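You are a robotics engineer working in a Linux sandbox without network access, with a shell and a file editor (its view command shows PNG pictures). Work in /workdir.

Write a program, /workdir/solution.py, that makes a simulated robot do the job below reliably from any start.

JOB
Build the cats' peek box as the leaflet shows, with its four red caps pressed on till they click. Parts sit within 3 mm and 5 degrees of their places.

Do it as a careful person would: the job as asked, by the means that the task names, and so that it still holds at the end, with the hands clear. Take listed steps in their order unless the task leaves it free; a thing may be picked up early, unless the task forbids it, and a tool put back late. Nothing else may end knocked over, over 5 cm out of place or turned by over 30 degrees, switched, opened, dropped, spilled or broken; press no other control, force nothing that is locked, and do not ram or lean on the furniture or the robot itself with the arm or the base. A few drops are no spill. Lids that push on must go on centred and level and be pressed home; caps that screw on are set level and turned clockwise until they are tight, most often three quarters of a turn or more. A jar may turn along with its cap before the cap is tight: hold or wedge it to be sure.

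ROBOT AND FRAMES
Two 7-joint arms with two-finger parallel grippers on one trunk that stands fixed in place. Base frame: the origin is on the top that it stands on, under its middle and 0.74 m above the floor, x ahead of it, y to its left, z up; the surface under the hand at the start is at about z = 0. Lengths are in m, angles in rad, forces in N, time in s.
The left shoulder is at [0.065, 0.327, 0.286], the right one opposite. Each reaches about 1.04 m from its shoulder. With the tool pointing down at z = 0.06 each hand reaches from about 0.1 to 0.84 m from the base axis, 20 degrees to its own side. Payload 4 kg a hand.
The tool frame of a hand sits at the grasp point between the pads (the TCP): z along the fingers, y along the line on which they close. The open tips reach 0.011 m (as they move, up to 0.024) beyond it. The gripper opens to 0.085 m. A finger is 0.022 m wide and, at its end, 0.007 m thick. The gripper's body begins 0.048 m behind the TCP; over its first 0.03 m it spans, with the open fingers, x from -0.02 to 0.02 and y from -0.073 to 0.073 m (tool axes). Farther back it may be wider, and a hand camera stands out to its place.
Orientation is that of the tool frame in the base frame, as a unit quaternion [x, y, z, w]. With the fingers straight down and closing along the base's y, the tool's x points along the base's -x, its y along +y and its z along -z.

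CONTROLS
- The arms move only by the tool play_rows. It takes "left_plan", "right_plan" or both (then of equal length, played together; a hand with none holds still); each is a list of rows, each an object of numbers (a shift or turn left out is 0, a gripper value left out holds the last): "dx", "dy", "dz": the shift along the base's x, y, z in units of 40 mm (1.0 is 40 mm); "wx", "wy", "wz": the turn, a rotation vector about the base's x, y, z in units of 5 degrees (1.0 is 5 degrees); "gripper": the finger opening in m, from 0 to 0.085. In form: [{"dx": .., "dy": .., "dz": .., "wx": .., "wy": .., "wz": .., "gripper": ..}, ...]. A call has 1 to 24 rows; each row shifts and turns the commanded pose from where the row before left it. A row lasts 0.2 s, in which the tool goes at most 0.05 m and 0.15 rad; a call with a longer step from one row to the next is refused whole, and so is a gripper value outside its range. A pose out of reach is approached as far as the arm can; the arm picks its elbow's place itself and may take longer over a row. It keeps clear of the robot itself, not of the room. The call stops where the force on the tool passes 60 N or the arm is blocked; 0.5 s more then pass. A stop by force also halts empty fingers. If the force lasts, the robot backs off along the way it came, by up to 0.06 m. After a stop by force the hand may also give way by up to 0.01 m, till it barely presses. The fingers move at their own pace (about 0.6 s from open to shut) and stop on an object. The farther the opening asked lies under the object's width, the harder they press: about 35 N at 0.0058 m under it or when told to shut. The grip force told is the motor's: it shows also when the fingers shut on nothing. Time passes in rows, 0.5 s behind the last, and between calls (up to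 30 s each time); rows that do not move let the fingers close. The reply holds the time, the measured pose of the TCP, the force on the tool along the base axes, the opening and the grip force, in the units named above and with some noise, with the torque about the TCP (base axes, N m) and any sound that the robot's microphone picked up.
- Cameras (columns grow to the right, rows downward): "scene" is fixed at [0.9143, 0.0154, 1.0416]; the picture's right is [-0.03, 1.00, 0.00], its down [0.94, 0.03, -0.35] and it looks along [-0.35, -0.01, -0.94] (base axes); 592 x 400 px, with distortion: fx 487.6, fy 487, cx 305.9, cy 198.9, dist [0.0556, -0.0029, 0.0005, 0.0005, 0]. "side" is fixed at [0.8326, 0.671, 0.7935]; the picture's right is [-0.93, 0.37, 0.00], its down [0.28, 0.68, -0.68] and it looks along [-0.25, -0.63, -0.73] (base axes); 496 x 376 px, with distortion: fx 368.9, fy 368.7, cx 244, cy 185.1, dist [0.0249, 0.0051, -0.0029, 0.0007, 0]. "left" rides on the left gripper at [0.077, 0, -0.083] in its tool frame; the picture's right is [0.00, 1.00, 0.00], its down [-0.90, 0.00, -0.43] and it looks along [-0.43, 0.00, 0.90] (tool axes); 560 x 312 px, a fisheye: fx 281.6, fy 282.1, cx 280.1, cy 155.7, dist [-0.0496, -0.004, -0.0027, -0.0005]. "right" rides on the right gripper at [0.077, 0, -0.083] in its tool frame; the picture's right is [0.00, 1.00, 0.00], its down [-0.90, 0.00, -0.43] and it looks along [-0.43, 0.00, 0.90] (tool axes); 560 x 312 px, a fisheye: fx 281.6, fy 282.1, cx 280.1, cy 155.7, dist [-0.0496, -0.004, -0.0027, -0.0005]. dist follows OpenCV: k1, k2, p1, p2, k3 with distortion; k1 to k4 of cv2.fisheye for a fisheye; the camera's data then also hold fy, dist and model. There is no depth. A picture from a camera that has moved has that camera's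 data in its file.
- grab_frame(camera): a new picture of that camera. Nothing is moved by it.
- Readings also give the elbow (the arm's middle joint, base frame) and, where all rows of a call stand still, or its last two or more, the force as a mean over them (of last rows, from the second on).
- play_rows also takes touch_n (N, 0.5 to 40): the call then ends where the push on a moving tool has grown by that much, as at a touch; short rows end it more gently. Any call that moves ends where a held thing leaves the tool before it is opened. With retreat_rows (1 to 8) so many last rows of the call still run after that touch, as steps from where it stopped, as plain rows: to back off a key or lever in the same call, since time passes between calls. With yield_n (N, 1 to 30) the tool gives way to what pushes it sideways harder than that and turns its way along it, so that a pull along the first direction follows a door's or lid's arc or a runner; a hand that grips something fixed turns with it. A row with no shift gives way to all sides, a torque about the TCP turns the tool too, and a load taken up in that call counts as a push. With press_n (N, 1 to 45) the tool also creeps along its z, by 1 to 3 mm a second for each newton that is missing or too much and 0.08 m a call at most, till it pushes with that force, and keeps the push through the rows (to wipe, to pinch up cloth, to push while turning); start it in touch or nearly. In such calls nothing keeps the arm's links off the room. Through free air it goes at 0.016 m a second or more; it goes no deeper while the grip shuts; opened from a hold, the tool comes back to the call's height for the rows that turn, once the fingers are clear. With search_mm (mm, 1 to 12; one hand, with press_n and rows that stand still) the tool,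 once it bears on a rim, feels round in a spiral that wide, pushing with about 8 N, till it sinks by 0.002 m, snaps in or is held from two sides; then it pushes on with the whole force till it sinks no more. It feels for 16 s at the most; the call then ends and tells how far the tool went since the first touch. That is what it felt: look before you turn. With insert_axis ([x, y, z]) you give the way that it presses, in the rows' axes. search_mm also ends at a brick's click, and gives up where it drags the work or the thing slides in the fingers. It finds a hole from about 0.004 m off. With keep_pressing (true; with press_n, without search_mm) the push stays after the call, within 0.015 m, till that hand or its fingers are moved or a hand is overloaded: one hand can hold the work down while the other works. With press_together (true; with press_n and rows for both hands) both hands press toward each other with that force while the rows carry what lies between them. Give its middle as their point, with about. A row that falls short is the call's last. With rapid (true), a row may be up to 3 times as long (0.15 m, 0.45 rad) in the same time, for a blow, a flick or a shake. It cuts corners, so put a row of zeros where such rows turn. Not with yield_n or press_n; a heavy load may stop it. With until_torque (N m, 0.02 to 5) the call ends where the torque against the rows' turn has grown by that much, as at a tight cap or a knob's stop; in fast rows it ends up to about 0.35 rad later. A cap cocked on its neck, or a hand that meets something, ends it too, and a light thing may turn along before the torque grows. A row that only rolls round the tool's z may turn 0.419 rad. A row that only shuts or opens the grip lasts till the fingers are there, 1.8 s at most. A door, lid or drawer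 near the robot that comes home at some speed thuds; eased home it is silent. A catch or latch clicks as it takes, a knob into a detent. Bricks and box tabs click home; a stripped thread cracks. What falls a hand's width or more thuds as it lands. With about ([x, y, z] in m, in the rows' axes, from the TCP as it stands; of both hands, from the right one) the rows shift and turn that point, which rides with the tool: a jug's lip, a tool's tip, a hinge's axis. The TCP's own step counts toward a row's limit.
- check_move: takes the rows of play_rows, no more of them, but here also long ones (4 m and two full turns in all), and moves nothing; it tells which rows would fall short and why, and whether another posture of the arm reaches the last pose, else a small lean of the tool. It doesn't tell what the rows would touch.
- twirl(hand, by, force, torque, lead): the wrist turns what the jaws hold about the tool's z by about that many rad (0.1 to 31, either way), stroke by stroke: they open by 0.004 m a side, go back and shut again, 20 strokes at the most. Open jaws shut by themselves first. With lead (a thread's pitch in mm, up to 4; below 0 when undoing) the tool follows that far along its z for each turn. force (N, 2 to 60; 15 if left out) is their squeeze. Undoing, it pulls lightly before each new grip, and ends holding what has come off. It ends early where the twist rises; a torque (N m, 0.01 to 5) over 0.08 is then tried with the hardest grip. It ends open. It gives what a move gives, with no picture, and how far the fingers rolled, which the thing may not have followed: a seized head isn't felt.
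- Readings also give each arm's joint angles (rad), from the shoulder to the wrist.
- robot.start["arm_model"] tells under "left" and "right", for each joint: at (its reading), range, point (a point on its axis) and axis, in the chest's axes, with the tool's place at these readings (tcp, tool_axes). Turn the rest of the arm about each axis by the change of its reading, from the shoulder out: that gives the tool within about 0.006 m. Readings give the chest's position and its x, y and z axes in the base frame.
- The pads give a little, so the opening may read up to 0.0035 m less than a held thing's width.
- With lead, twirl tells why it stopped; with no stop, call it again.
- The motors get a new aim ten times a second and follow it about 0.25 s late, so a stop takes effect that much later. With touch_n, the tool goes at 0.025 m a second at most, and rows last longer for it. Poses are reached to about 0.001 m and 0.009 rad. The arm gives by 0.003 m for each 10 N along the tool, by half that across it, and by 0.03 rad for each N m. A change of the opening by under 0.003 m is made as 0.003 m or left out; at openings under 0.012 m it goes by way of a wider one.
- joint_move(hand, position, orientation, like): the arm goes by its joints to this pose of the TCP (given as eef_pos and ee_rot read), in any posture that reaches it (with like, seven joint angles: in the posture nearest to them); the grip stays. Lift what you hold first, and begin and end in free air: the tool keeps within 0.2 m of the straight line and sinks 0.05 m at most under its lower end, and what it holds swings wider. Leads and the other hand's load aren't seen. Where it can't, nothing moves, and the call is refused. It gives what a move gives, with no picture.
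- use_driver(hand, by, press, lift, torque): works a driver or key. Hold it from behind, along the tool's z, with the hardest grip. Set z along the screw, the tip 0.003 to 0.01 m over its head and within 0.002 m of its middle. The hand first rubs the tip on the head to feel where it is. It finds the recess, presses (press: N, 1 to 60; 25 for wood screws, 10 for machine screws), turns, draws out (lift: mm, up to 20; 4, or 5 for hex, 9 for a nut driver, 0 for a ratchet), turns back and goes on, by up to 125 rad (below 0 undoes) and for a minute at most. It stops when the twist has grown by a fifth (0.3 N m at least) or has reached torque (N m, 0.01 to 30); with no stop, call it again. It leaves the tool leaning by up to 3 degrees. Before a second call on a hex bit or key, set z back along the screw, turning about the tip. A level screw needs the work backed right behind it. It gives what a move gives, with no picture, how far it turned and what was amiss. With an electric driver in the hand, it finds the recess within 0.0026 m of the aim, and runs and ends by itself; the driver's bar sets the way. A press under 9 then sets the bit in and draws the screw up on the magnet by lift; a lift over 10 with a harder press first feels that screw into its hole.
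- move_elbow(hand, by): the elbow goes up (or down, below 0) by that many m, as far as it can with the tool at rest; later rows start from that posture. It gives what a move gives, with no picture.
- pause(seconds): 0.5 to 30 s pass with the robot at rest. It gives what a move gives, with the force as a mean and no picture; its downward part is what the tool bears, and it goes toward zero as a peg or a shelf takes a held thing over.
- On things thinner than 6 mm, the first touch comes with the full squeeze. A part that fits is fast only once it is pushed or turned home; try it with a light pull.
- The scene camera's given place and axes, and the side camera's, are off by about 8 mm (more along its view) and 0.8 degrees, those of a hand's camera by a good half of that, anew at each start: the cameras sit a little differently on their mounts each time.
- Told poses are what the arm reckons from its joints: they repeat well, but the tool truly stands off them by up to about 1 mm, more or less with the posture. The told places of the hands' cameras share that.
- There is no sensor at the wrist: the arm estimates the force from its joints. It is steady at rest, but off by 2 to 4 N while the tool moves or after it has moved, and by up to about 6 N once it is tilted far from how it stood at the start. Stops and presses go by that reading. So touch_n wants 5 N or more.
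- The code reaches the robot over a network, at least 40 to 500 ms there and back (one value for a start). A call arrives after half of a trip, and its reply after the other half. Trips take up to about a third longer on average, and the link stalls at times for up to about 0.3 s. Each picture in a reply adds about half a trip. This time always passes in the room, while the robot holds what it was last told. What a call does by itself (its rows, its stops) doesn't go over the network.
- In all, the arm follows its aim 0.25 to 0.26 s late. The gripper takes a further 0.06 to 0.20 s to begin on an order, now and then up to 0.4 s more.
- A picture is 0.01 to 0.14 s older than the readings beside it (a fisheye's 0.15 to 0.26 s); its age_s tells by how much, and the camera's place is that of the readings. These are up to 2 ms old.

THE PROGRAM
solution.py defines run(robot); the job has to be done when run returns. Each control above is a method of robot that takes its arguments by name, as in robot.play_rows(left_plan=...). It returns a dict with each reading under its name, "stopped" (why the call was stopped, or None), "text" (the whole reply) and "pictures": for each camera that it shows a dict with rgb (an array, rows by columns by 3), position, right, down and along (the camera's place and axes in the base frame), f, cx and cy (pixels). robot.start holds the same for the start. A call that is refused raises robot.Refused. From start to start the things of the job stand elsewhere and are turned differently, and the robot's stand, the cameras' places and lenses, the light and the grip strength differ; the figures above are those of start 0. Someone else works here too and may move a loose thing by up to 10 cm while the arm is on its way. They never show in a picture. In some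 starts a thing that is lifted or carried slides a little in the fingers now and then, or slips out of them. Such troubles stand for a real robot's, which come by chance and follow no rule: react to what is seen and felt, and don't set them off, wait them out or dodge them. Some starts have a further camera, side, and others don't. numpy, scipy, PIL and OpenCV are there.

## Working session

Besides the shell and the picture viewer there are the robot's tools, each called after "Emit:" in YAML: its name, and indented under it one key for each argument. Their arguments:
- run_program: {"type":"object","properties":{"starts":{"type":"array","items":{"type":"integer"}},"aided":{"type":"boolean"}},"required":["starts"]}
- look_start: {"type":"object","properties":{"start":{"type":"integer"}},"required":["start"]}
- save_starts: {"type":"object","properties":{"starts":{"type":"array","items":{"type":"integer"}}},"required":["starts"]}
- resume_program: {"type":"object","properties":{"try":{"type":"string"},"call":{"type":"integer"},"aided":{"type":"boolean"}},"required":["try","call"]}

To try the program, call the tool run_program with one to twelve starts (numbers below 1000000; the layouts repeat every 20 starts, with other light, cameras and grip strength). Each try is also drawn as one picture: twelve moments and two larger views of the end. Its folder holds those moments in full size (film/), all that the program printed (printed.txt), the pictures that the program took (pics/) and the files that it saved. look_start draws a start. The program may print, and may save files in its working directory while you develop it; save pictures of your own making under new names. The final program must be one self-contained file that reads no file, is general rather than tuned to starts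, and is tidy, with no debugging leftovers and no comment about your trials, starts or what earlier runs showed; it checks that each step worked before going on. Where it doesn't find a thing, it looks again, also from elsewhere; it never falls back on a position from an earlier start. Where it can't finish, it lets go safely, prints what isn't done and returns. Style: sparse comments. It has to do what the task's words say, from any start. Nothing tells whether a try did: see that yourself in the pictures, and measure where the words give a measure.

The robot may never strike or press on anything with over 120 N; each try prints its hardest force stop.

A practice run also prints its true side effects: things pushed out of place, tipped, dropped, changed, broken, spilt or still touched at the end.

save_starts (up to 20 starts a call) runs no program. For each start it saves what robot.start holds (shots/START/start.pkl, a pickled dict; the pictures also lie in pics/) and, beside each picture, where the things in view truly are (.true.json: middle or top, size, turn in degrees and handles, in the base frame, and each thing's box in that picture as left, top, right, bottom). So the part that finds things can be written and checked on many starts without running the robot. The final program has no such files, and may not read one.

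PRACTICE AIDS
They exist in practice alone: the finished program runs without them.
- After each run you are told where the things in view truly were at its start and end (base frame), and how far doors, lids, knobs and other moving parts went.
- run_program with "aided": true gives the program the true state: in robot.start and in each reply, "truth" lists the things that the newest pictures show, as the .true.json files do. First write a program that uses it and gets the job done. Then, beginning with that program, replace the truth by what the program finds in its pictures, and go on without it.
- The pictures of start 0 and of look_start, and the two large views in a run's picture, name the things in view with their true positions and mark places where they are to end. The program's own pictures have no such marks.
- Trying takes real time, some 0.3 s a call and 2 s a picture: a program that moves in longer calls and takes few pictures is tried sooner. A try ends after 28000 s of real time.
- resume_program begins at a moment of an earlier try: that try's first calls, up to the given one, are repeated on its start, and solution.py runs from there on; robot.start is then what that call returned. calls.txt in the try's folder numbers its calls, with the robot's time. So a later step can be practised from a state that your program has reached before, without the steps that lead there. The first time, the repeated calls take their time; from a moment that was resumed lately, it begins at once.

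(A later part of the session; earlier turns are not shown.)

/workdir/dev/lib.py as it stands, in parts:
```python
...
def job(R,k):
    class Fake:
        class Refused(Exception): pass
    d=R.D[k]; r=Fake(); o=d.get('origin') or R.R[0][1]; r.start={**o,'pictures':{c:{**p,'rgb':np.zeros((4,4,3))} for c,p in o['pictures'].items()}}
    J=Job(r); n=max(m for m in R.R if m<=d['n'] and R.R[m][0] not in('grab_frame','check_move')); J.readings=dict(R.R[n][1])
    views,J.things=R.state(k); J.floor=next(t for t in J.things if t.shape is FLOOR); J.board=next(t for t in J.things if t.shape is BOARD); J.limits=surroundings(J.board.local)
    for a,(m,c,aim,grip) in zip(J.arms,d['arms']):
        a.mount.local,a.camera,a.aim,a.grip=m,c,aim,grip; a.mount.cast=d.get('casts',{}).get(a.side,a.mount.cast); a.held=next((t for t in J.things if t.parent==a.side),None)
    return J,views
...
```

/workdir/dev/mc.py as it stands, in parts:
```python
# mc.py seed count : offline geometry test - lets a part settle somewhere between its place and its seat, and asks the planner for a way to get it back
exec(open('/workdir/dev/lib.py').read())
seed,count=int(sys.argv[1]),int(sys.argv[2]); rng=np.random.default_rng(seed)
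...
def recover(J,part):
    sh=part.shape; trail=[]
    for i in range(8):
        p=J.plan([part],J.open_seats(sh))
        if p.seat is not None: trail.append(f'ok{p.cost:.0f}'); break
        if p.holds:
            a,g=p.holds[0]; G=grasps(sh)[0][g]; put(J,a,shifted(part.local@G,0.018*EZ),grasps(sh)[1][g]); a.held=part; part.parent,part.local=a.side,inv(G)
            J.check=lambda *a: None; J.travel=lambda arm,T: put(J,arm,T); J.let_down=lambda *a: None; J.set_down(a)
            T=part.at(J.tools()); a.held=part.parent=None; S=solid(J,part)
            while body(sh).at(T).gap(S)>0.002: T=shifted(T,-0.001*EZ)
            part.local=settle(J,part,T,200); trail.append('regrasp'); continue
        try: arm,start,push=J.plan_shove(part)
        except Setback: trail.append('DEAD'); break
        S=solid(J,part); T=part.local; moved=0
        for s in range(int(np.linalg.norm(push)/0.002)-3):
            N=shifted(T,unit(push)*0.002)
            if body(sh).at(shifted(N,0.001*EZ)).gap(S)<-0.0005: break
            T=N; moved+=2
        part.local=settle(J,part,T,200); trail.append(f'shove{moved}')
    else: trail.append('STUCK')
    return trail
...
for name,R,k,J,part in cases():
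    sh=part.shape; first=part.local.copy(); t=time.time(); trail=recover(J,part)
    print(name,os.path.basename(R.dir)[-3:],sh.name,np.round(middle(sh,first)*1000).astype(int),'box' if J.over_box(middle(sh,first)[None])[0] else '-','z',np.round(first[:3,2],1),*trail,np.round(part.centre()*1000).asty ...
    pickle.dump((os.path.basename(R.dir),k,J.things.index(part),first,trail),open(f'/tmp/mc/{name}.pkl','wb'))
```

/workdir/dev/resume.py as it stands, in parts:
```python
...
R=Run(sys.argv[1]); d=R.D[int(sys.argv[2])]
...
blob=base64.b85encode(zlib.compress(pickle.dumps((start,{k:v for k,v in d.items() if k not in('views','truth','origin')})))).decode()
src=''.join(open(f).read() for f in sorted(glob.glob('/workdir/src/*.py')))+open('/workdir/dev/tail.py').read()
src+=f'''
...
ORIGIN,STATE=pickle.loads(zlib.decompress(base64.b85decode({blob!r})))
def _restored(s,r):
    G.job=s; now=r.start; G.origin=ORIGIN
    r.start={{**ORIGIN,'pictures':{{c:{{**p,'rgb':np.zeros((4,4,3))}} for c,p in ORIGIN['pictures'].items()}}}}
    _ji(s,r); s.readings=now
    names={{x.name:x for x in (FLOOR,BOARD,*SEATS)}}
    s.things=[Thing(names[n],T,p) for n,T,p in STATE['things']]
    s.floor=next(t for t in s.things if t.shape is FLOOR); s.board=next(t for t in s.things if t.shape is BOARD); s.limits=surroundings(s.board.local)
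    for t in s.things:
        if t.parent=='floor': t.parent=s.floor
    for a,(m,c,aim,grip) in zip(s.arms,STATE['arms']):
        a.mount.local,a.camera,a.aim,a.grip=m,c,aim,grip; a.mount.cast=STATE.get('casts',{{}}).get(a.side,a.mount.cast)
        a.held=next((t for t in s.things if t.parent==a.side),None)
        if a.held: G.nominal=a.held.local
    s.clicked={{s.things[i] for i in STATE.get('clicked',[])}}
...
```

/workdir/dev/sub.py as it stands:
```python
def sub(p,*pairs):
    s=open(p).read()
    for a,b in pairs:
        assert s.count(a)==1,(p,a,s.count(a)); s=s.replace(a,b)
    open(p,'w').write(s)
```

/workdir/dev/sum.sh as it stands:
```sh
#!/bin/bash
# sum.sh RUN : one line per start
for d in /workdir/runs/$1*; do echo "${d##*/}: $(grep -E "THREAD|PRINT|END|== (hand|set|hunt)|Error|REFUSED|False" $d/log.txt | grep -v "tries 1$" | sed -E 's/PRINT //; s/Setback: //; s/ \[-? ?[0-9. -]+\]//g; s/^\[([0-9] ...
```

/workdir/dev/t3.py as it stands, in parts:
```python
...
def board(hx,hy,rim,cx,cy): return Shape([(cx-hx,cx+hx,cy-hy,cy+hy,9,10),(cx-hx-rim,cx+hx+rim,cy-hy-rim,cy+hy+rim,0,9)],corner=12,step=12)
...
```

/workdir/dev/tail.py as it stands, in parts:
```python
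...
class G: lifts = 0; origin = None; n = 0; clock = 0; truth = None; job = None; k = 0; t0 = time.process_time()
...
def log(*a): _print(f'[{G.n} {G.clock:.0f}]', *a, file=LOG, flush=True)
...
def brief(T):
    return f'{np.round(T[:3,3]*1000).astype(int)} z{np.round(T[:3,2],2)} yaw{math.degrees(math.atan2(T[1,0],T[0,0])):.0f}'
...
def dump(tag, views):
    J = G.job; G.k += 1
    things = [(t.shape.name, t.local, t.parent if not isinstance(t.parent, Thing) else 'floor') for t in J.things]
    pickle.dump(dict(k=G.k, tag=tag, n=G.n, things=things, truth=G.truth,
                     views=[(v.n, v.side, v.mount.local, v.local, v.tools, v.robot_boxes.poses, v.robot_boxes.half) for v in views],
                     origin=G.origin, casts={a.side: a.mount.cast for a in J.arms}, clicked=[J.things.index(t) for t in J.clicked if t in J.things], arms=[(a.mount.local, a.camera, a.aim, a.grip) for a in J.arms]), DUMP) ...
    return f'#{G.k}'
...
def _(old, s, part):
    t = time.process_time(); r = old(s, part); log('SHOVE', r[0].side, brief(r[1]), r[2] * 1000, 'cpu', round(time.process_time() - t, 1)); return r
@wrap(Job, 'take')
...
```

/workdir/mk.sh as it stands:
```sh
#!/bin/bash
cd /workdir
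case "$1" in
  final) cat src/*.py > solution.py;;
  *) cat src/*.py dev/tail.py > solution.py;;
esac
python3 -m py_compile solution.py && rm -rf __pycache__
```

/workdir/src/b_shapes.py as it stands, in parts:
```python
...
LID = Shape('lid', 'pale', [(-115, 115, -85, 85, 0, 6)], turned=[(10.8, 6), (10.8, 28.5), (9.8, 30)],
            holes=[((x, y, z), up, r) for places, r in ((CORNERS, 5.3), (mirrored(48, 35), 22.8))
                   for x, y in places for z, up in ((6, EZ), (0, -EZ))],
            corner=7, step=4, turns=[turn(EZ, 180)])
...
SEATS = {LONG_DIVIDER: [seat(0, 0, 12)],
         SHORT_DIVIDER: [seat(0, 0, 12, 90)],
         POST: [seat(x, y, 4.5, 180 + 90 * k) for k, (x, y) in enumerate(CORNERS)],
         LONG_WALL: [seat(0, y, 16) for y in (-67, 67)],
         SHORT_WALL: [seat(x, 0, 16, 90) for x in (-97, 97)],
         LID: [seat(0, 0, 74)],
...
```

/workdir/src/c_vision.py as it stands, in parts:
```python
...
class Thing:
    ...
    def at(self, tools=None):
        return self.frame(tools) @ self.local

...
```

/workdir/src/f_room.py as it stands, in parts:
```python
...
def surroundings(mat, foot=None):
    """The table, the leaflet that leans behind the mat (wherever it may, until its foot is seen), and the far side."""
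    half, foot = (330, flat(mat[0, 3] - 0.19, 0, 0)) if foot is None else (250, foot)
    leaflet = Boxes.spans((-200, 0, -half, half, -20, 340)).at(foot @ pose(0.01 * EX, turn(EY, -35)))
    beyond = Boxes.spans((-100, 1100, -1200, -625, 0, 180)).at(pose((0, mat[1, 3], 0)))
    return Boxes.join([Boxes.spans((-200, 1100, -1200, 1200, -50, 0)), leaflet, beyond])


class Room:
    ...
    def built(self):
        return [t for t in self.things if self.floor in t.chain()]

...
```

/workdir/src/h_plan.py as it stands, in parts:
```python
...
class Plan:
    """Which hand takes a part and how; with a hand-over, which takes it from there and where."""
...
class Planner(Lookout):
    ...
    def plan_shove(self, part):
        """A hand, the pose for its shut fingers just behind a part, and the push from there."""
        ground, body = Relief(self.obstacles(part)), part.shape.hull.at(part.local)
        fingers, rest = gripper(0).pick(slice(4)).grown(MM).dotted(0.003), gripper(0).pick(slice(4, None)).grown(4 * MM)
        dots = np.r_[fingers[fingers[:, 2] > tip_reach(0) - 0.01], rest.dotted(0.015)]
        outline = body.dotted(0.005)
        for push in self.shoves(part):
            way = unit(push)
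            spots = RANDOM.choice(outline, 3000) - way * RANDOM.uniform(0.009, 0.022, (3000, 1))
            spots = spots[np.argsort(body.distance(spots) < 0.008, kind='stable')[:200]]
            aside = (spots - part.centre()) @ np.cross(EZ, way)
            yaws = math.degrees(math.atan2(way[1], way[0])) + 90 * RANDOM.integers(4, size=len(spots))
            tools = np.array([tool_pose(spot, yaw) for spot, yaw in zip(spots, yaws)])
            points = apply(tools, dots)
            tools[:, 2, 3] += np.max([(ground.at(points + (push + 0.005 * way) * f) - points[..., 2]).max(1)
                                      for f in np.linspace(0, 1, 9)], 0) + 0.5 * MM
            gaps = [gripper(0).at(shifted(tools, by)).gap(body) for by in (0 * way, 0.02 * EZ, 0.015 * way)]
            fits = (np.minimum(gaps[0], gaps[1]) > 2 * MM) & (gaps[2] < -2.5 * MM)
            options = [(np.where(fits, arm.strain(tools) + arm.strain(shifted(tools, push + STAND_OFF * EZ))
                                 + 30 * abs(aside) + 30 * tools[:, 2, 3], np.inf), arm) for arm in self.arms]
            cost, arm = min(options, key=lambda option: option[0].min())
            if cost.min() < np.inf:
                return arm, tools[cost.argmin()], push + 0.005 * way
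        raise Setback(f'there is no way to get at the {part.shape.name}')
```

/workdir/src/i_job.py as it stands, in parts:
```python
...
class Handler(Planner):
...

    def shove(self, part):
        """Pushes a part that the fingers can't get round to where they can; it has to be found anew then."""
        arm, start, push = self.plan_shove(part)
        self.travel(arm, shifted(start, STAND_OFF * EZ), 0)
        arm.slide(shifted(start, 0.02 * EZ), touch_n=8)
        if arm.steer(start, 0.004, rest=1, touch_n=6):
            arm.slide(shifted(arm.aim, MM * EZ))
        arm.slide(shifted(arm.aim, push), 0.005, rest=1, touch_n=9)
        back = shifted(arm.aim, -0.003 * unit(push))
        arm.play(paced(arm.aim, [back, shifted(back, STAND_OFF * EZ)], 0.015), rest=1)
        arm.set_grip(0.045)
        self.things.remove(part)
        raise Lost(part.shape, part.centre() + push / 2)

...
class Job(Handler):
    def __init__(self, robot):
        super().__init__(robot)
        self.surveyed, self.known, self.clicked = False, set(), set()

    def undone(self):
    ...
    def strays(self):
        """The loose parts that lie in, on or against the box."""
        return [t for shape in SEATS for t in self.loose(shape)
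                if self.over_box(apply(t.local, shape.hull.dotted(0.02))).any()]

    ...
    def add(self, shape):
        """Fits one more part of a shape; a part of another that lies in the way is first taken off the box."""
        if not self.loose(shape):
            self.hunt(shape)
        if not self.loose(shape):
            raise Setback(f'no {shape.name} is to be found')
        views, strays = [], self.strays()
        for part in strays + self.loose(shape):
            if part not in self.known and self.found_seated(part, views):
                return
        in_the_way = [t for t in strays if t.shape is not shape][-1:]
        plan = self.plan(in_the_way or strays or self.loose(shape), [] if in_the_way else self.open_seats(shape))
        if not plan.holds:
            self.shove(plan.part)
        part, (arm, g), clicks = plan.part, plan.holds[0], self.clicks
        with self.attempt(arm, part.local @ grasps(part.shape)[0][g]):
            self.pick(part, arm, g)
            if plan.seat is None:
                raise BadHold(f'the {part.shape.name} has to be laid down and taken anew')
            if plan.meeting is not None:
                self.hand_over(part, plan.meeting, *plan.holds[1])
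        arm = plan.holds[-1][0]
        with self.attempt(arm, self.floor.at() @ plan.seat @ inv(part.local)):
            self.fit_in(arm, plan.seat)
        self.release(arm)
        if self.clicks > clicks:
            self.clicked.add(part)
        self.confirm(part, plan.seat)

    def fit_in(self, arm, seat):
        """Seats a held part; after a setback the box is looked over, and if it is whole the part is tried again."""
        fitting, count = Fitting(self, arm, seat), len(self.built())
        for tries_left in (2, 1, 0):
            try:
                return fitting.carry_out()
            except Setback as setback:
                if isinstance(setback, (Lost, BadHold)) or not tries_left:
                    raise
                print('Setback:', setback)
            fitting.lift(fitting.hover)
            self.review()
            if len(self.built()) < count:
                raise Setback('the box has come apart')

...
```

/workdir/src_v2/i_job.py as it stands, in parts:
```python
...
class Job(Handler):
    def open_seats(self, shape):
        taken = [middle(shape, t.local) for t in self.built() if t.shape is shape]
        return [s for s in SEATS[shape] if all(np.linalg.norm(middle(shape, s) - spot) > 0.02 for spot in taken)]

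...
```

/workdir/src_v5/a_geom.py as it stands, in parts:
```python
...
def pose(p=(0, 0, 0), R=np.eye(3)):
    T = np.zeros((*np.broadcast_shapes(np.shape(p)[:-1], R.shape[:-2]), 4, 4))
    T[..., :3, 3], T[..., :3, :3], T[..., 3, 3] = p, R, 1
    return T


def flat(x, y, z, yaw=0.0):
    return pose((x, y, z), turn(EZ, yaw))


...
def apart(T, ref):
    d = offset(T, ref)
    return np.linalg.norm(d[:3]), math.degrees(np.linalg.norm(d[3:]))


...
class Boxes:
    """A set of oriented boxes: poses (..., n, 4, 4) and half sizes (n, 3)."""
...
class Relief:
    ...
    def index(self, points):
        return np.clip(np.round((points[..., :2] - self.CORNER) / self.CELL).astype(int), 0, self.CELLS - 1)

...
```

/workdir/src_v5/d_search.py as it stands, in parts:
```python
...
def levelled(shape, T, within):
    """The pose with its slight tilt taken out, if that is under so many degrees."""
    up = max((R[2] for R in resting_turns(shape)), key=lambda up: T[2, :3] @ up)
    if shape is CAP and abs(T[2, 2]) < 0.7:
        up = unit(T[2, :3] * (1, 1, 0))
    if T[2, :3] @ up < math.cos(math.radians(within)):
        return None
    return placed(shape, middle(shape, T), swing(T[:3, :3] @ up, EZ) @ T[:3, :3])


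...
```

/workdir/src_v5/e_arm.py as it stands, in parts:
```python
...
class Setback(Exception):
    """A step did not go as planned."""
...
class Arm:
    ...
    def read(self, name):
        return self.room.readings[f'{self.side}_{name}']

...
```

```bash
cd /workdir && python3 - <<'E'
exec(open('dev/sub.py').read())
sub('src/h_plan.py',
('''just behind a part, and the push from there."""''','''just behind a part, and the push from there; or None."""'''),
("        raise Setback(f'there is no way to get at the {part.shape.name}')\n","        return None\n"))
sub('src/i_job.py',
("    def shove(self, part):\n","    def shove(self, part, arm, start, push):\n"),
("        arm, start, push = self.plan_shove(part)\n",""),
("        self.surveyed, self.known, self.clicked = False, set(), set()\n","        self.surveyed, self.known, self.clicked, self.pushes = False, set(), set(), 0\n"),
("""        if not plan.holds:
            self.shove(plan.part)
""","""        if plan.holds:
            self.pushes = 0
        else:
            plan = self.make_room(plan.part)
"""),
("    def fit_in(self, arm, seat):",'''    def make_room(self, part):
        """Pushes a part that can't be taken; if that is no use, plans to take the last one fitted off the box again."""
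        fitted = [t for shape in SEATS for t in self.built() if t.shape is shape]
        walled_in = fitted and part in self.strays() and self.open_seats(LID)
        way = None if walled_in and self.pushes >= 3 else self.plan_shove(part)
        if way:
            self.pushes += 1
            self.shove(part, *way)
        if walled_in:
            last = min((t for t in fitted if t.shape is fitted[-1].shape), key=lambda t: apart(t.at(), part.local)[0])
            last.parent, last.local = None, last.at()
            plan = self.plan([last], [])
            if plan.holds:
                return plan
        raise Setback(f'there is no way to get at the {part.shape.name}')

    def fit_in(self, arm, seat):'''))
sub('dev/tail.py',("r = old(s, part); log('SHOVE', r[0].side, brief(r[1]), r[2] * 1000, 'cpu'","r = old(s, part); log('SHOVE', r and (r[0].side, brief(r[1]), r[2] * 1000), 'cpu'"))
sub('dev/mc.py',("""        try: arm,start,push=J.plan_shove(part)
        except Setback: trail.append('DEAD'); break
""","""        way=[]
        def shove(part,*w): way.extend(w); raise KeyError
        J.shove=shove
        try:
            q=J.make_room(part); J.things.remove(q.part); trail.append('undo:'+q.part.shape.name[:7]); continue
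        except Setback: trail.append('DEAD'); break
        except KeyError: arm,start,push=way
"""),("for i in range(8):","for i in range(12):"),("p=J.plan([part],J.open_seats(sh))\n        if p.seat is not None:","p=J.plan([part],J.open_seats(sh))\n        if p.seat is not None or p.holds and any('undo' in t for t in trail):"),
("    sh=part.shape; first=part.local.copy(); t=time.time(); trail=recover(J,part)","    sh=part.shape; first=part.local.copy(); index=J.things.index(part); t=time.time()\n    L=next(x for n,(nm,q) in R.R.items() for x in q.get('truth') or [] if 'leaflet' in x['name']); J.limits=surroundings(J.board.local,flat(*L['centre'][:2],0,L['yaw']-90)@pose((0.0945,0,0))); trail=recover(J,part)"),
("J.things.index(part),first","index,first"))
# dumps and resumes carry the limits
sub('dev/tail.py',("origin=G.origin,","origin=G.origin, limits=(J.limits.poses, J.limits.half),"))
sub('dev/lib.py',("J.limits=surroundings(J.board.local)","J.limits=Boxes(*d['limits']) if 'limits' in d else surroundings(J.board.local)"))
sub('dev/resume.py',("s.limits=surroundings(s.board.local)","s.limits=Boxes(*STATE['limits']) if 'limits' in STATE else surroundings(s.board.local)"))
E
export OMP_NUM_THREADS=1; for i in 1 2; do (timeout 560 python3 dev/mc.py 9 0 $(grep -hE "DEAD|STUCK" /tmp/re$i.txt | awk '{print $1}') > /tmp/rf$i.txt 2>&1) & done; wait; cat /tmp/rf[12].txt
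```

```text
1_19 284 lid [320 -15  21] - z [-0.1 -0.   1. ] shove14 shove6 shove6 shove2 shove28 shove38 shove18 shove48 DEAD [278  67  15] 38s
1_51 286 post [477  85  39] box z [-0.1  1.   0. ] undo:post shove0 shove0 shove0 undo:post undo:post undo:short d ok9 [478  85  39] 42s
1_58 281 long wall [353 306  10] - z [-1.  -0.2 -0.2] ok5  1s
1_88 290 long wall [336  99  10] - z [-0.8  0.6 -0.1] shove78 ok4  5s
1_171 290 long wall [358 132  11] - z [1.  0.  0.3] shove12 shove48 ok6 [345  96   8] 8s
2_16 290 long wall [360  26  11] - z [ 1.  -0.2  0.2] ok6  1s
2_60 283 post [535  31  43] box z [-0.2 -1.   0. ] undo:post undo:post undo:post undo:short d shove0 undo:long di ok3 [533  29  43] 51s
2_69 283 post [461  26  38] box z [0.2 1.  0. ] undo:post undo:post undo:post undo:short d undo:long di DEAD [461  26  38] 61s
2_74 283 post [527 -69  38] box z [-0.1  1.   0. ] undo:short d undo:long di ok3 [527 -69  38] 18s
2_104 283 post [532  31  43] box z [-0.5  0.9 -0. ] undo:post undo:post undo:short d shove4 undo:long di DEAD [536  31  38] 48s
2_133 296 post [467 237  39] box z [-0.5 -0.9  0. ] undo:short w undo:post undo:post undo:post undo:short d undo:long di DEAD [467 237  39] 58s
2_140 286 short wall [529  56  43] box z [-0.9  0.   0.5] shove0 shove0 shove0 undo:long wa undo:long wa undo:post undo:post undo:post undo:post undo:short d ok5 [528  67  42] 17s
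2_144 290 long wall [367 145  13] - z [1.  0.2 0.1] ok6  1s
2_202 296 post [529 225  39] box z [0.3 1.  0. ] undo:short w undo:post undo:post undo:post undo:short d shove10 undo:long di shove18 shove14 shove2 shove0 ok5 [529 234  39] 83s
```

```bash
cd /workdir && grep -E "== add" runs/025_start297/log.txt | head -6; cat > dev/x5.py <<'E'
G.forced = 3
_plan, _room, _add = Job.plan, Job.make_room, Job.add
def _p(s, parts, seats):
    if G.forced and seats: G.forced -= 1; return Plan(np.inf, parts[0], None, [])
    return _plan(s, parts, seats)
def _r(s, part):
    s.strays, s.plan_shove = lambda: [part], lambda p: None
    try: return _room(s, part)
    finally: del s.strays, s.plan_shove
def _a(s, shape):
    if len(s.built()) >= 5: raise KeyError('enough')
    return _add(s, shape)
Job.plan, Job.make_room, Job.add = _p, _r, _a
E
k=$(grep -E "== add post" runs/025_start297/log.txt | sed -n 2p | sed 's/.*#//'); python3 dev/resume.py 025_start297 $k dev/x5.py
```

```text
[80 162] == add long divider #11
[118 266] == add short divider #18
[164 345] == add post #27
[217 450] == add post #40
[246 492] == add post #47
[274 533] == add post #54
resume 025_start297 call 215
```

Emit:
resume_program:
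  try: "025_start297"
  call: 215
  aided: true

```text
start 297: the program ran to its end; ended at 1181 s after 369 calls; force stops 0; side effects: none; picture: runs/026_start297/film.png
truly, at the start (base frame, m): corner post middle [0.59, -0.329, 0.052], turned 67.0 degrees; corner post middle [0.677, -0.322, 0.052], turned -16.0 degrees; corner post middle [0.635, -0.173, 0.053], turned 0.0 degrees; corner post middle [0.635, -0.107, 0.053], turned -180.0 degrees; long wall middle [0.455, 0.355, 0.038], turned 90.0 degrees; short wall middle [0.555, 0.355, 0.039], turned 90.0 degrees; long wall middle [0.405, 0.355, 0.038], turned 90.0 degrees; short wall middle [0.505, 0.355, 0.039], turned 90.0 degrees; long divider middle [0.655, 0.355, 0.04], turned 90.0 degrees; short divider middle [0.605, 0.355, 0.041], turned 90.0 degrees; peek box lid middle [0.465, -0.205, 0.033], turned 90.0 degrees; post cap middle [0.691, 0.068, 0.02], turned -91.0 degrees; post cap middle [0.648, 0.05, 0.02], turned 90.0 degrees; post cap middle [0.648, 0.11, 0.02], turned 90.0 degrees; post cap middle [0.519, 0.253, 0.02], turned 121.0 degrees; peek box floor middle [0.5, 0.08, 0.018], turned 90.0 degrees
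truly, at the end (base frame, m): corner post middle [0.433, 0.177, 0.057], turned -90.0 degrees; corner post middle [0.677, -0.322, 0.052], turned -16.0 degrees; corner post middle [0.635, -0.173, 0.053], turned 0.0 degrees; corner post middle [0.567, 0.177, 0.057], turned -180.0 degrees; long wall middle [0.455, 0.355, 0.038], turned 90.0 degrees; short wall middle [0.555, 0.355, 0.039], turned 90.0 degrees; long wall middle [0.405, 0.355, 0.038], turned 90.0 degrees; short wall middle [0.505, 0.355, 0.039], turned 90.0 degrees; long divider middle [0.5, 0.08, 0.052], turned 90.0 degrees; short divider middle [0.5, 0.08, 0.053], turned 180.0 degrees; peek box lid middle [0.465, -0.205, 0.033], turned 90.0 degrees; post cap middle [0.691, 0.068, 0.02], turned -91.0 degrees; post cap middle [0.648, 0.05, 0.02], turned 90.0 degrees; post cap middle [0.648, 0.11, 0.02], turned 90.0 degrees; post cap middle [0.519, 0.253, 0.02], turned 121.0 degrees; tea towel middle [0.75, -0.701, 0.142], its own corners [[0.917, -0.815, 0.14], [0.915, -0.811, 0.142], [0.909, -0.812, 0.143], [0.904, -0.812, 0.146]], 27% lying open
```

```bash
cd /workdir && dev/sum.sh 026 40; grep -E "PLAN|inspect" runs/026_start297/log.txt | cut -c1-170 | head -30; ./mk.sh; awk 'length>120' src/*.py
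```

```text
026_start297: 25 the post has to be laid down and taken anew|25 == set_down  #8|70 the short divider has to be laid down and taken anew|70 == set_down  #20|108 the long divider has to be laid down and taken anew|108 == set_down  #26|150 lost a long divider|164 == hunt long divider #32|193 == hand_over  #38|363 Stopped: KeyError('enough')|369 Not done: 2 x post to fit, 2 x long wall to fit, 2 x short wall to|369 END cpu 71 MB 237|
[8 466] inspect post True +2 0.72 23 [ 591 -330   10] z[-0. -0.  1.] yaw67 true[-0.6  0.9 -0. ] yaw67.0 tilt0 #2
[15 480] inspect post True +2 0.66 32 [ 635 -173   11] z[-0. -0.  1.] yaw-1 true[-0.3  0.4 -0.2] yaw0.0 tilt0 #4
[18 491] inspect post True +1 0.67 25 [ 677 -322   10] z[-0. -0.  1.] yaw-17 true[-0.3  0.2  0.1] yaw-16.0 tilt0 #6
[18 491] PLAN post NO SEAT 3.067486704071851e-07 [432 176  15] z[-0. -0.  1.] yaw-90 true[-0.4 -0.3  0. ] yaw-90.0 tilt0 #7
[50 555] inspect post True +2 0.73 27 [625 230  10] z[-0. -0.  1.] yaw-1 true[ 0.1  0.2 -0. ] yaw1.0 tilt0 #13
[56 565] inspect post True +2 0.73 27 [ 590 -329   10] z[ 0. -0.  1.] yaw67 true[-0.3  0.2 -0.5] yaw67.0 tilt0 #14
[59 570] inspect post True +1 0.67 32 [ 635 -174   11] z[0. 0. 1.] yaw-1 true[-0.2  0.5 -0.3] yaw0.0 tilt0 #16
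[63 586] inspect post True +1 0.67 15 [ 677 -322   10] z[-0. -0.  1.] yaw-17 true[-0.1  0.3  0. ] yaw-16.0 tilt0 #18
[63 586] PLAN short divider NO SEAT 0.05000147212293782 [499  80  22] z[-0.  0.  1.] yaw-180 true[-0.3  0.2  0.3] yaw180.0 tilt0 #19
[97 650] inspect short divider True +2 0.8 18 [495 -71  10] z[0. 0. 1.] yaw-180 true[-0.   0.9  0.1] yaw-180.0 tilt0 #24
[97 650] PLAN long divider NO SEAT 1.386553124473124e-06 [499  80  22] z[-0.  0.  1.] yaw90 true[ 0.8 -0.6 -0.5] yaw-90.0 tilt0 #25
[138 741] inspect long divider True +2 0.76 13 [ 479 -396    1] z[-0.  0.  1.] yaw-180 true[-0.2  1.1 -1. ] yaw0.0 tilt0 #29
[138 741] PLAN long divider 0.0 [ 479 -396    1] z[-0.  0.  1.] yaw-180 seat [ 0.  0. 12.] right [-20   0  67] z[ 0.  0. -1.] yaw180 lean 0 0 cpu 0.3 #30
[178 825] inspect long divider True +0 0.8 33 [ 452 -375    3] z[-0.    0.91  0.41] yaw-180 true[-0.4  1.4 -0.2] yaw0.0 tilt65 #34
[185 843] inspect long divider True +2 0.77 23 [ 452 -375    2] z[-0.    0.91  0.41] yaw-180 true[-0.3  1.3  0.2] yaw0.0 tilt65 #36
[185 843] PLAN long divider 4.83 [ 452 -375    2] z[-0.    0.91  0.41] yaw-180 seat [ 0.  0. 12.] right [ 0 15 30] z[ 0. -1.  0.] yaw0 left [-10   0  67] z[ 0.  0. -1.] y
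[238 944] inspect short divider True +2 0.75 22 [495 -71  10] z[0. 0. 1.] yaw-180 true[-0.2  1.   0.3] yaw-180.0 tilt0 #46
[238 944] PLAN short divider 0.05 [495 -71  10] z[0. 0. 1.] yaw-180 seat [ 0.  0. 12.] right [-30   0  67] z[ 0.  0. -1.] yaw180 lean 0 0 cpu 0.3 #47
[287 1028] inspect post True +2 0.75 28 [625 230  10] z[-0.  0.  1.] yaw-1 true[0.  0.3 0.1] yaw1.0 tilt0 #55
[294 1042] inspect post True +2 0.72 26 [ 590 -330   10] z[-0. -0.  1.] yaw67 true[-0.4  0.7 -0.4] yaw67.0 tilt0 #56
[298 1050] inspect post True +1 0.72 18 [ 635 -173   11] z[-0.  0.  1.] yaw-0 true[-0.2  0.5 -0.3] yaw0.0 tilt0 #57
[298 1050] inspect post True +0 0.7 13 [ 677 -323   10] z[-0.  0.  1.] yaw-18 true[-0.3  0.6 -0.4] yaw-16.0 tilt0 #58
[298 1050] PLAN post 0.0 [ 590 -330   10] z[-0. -0.  1.] yaw67 seat [97. 67.  5.] right [ 0  0 66] z[ 0.  0. -1.] yaw-90 lean 0 0 cpu 0.5 #59
[330 1105] PLAN post 0.0 [625 230  10] z[-0.  0.  1.] yaw-1 seat [ 97. -67.   5.] left [ 0  0 66] z[ 0.  0. -1.] yaw-90 lean 0 0 cpu 0.4 #66
```

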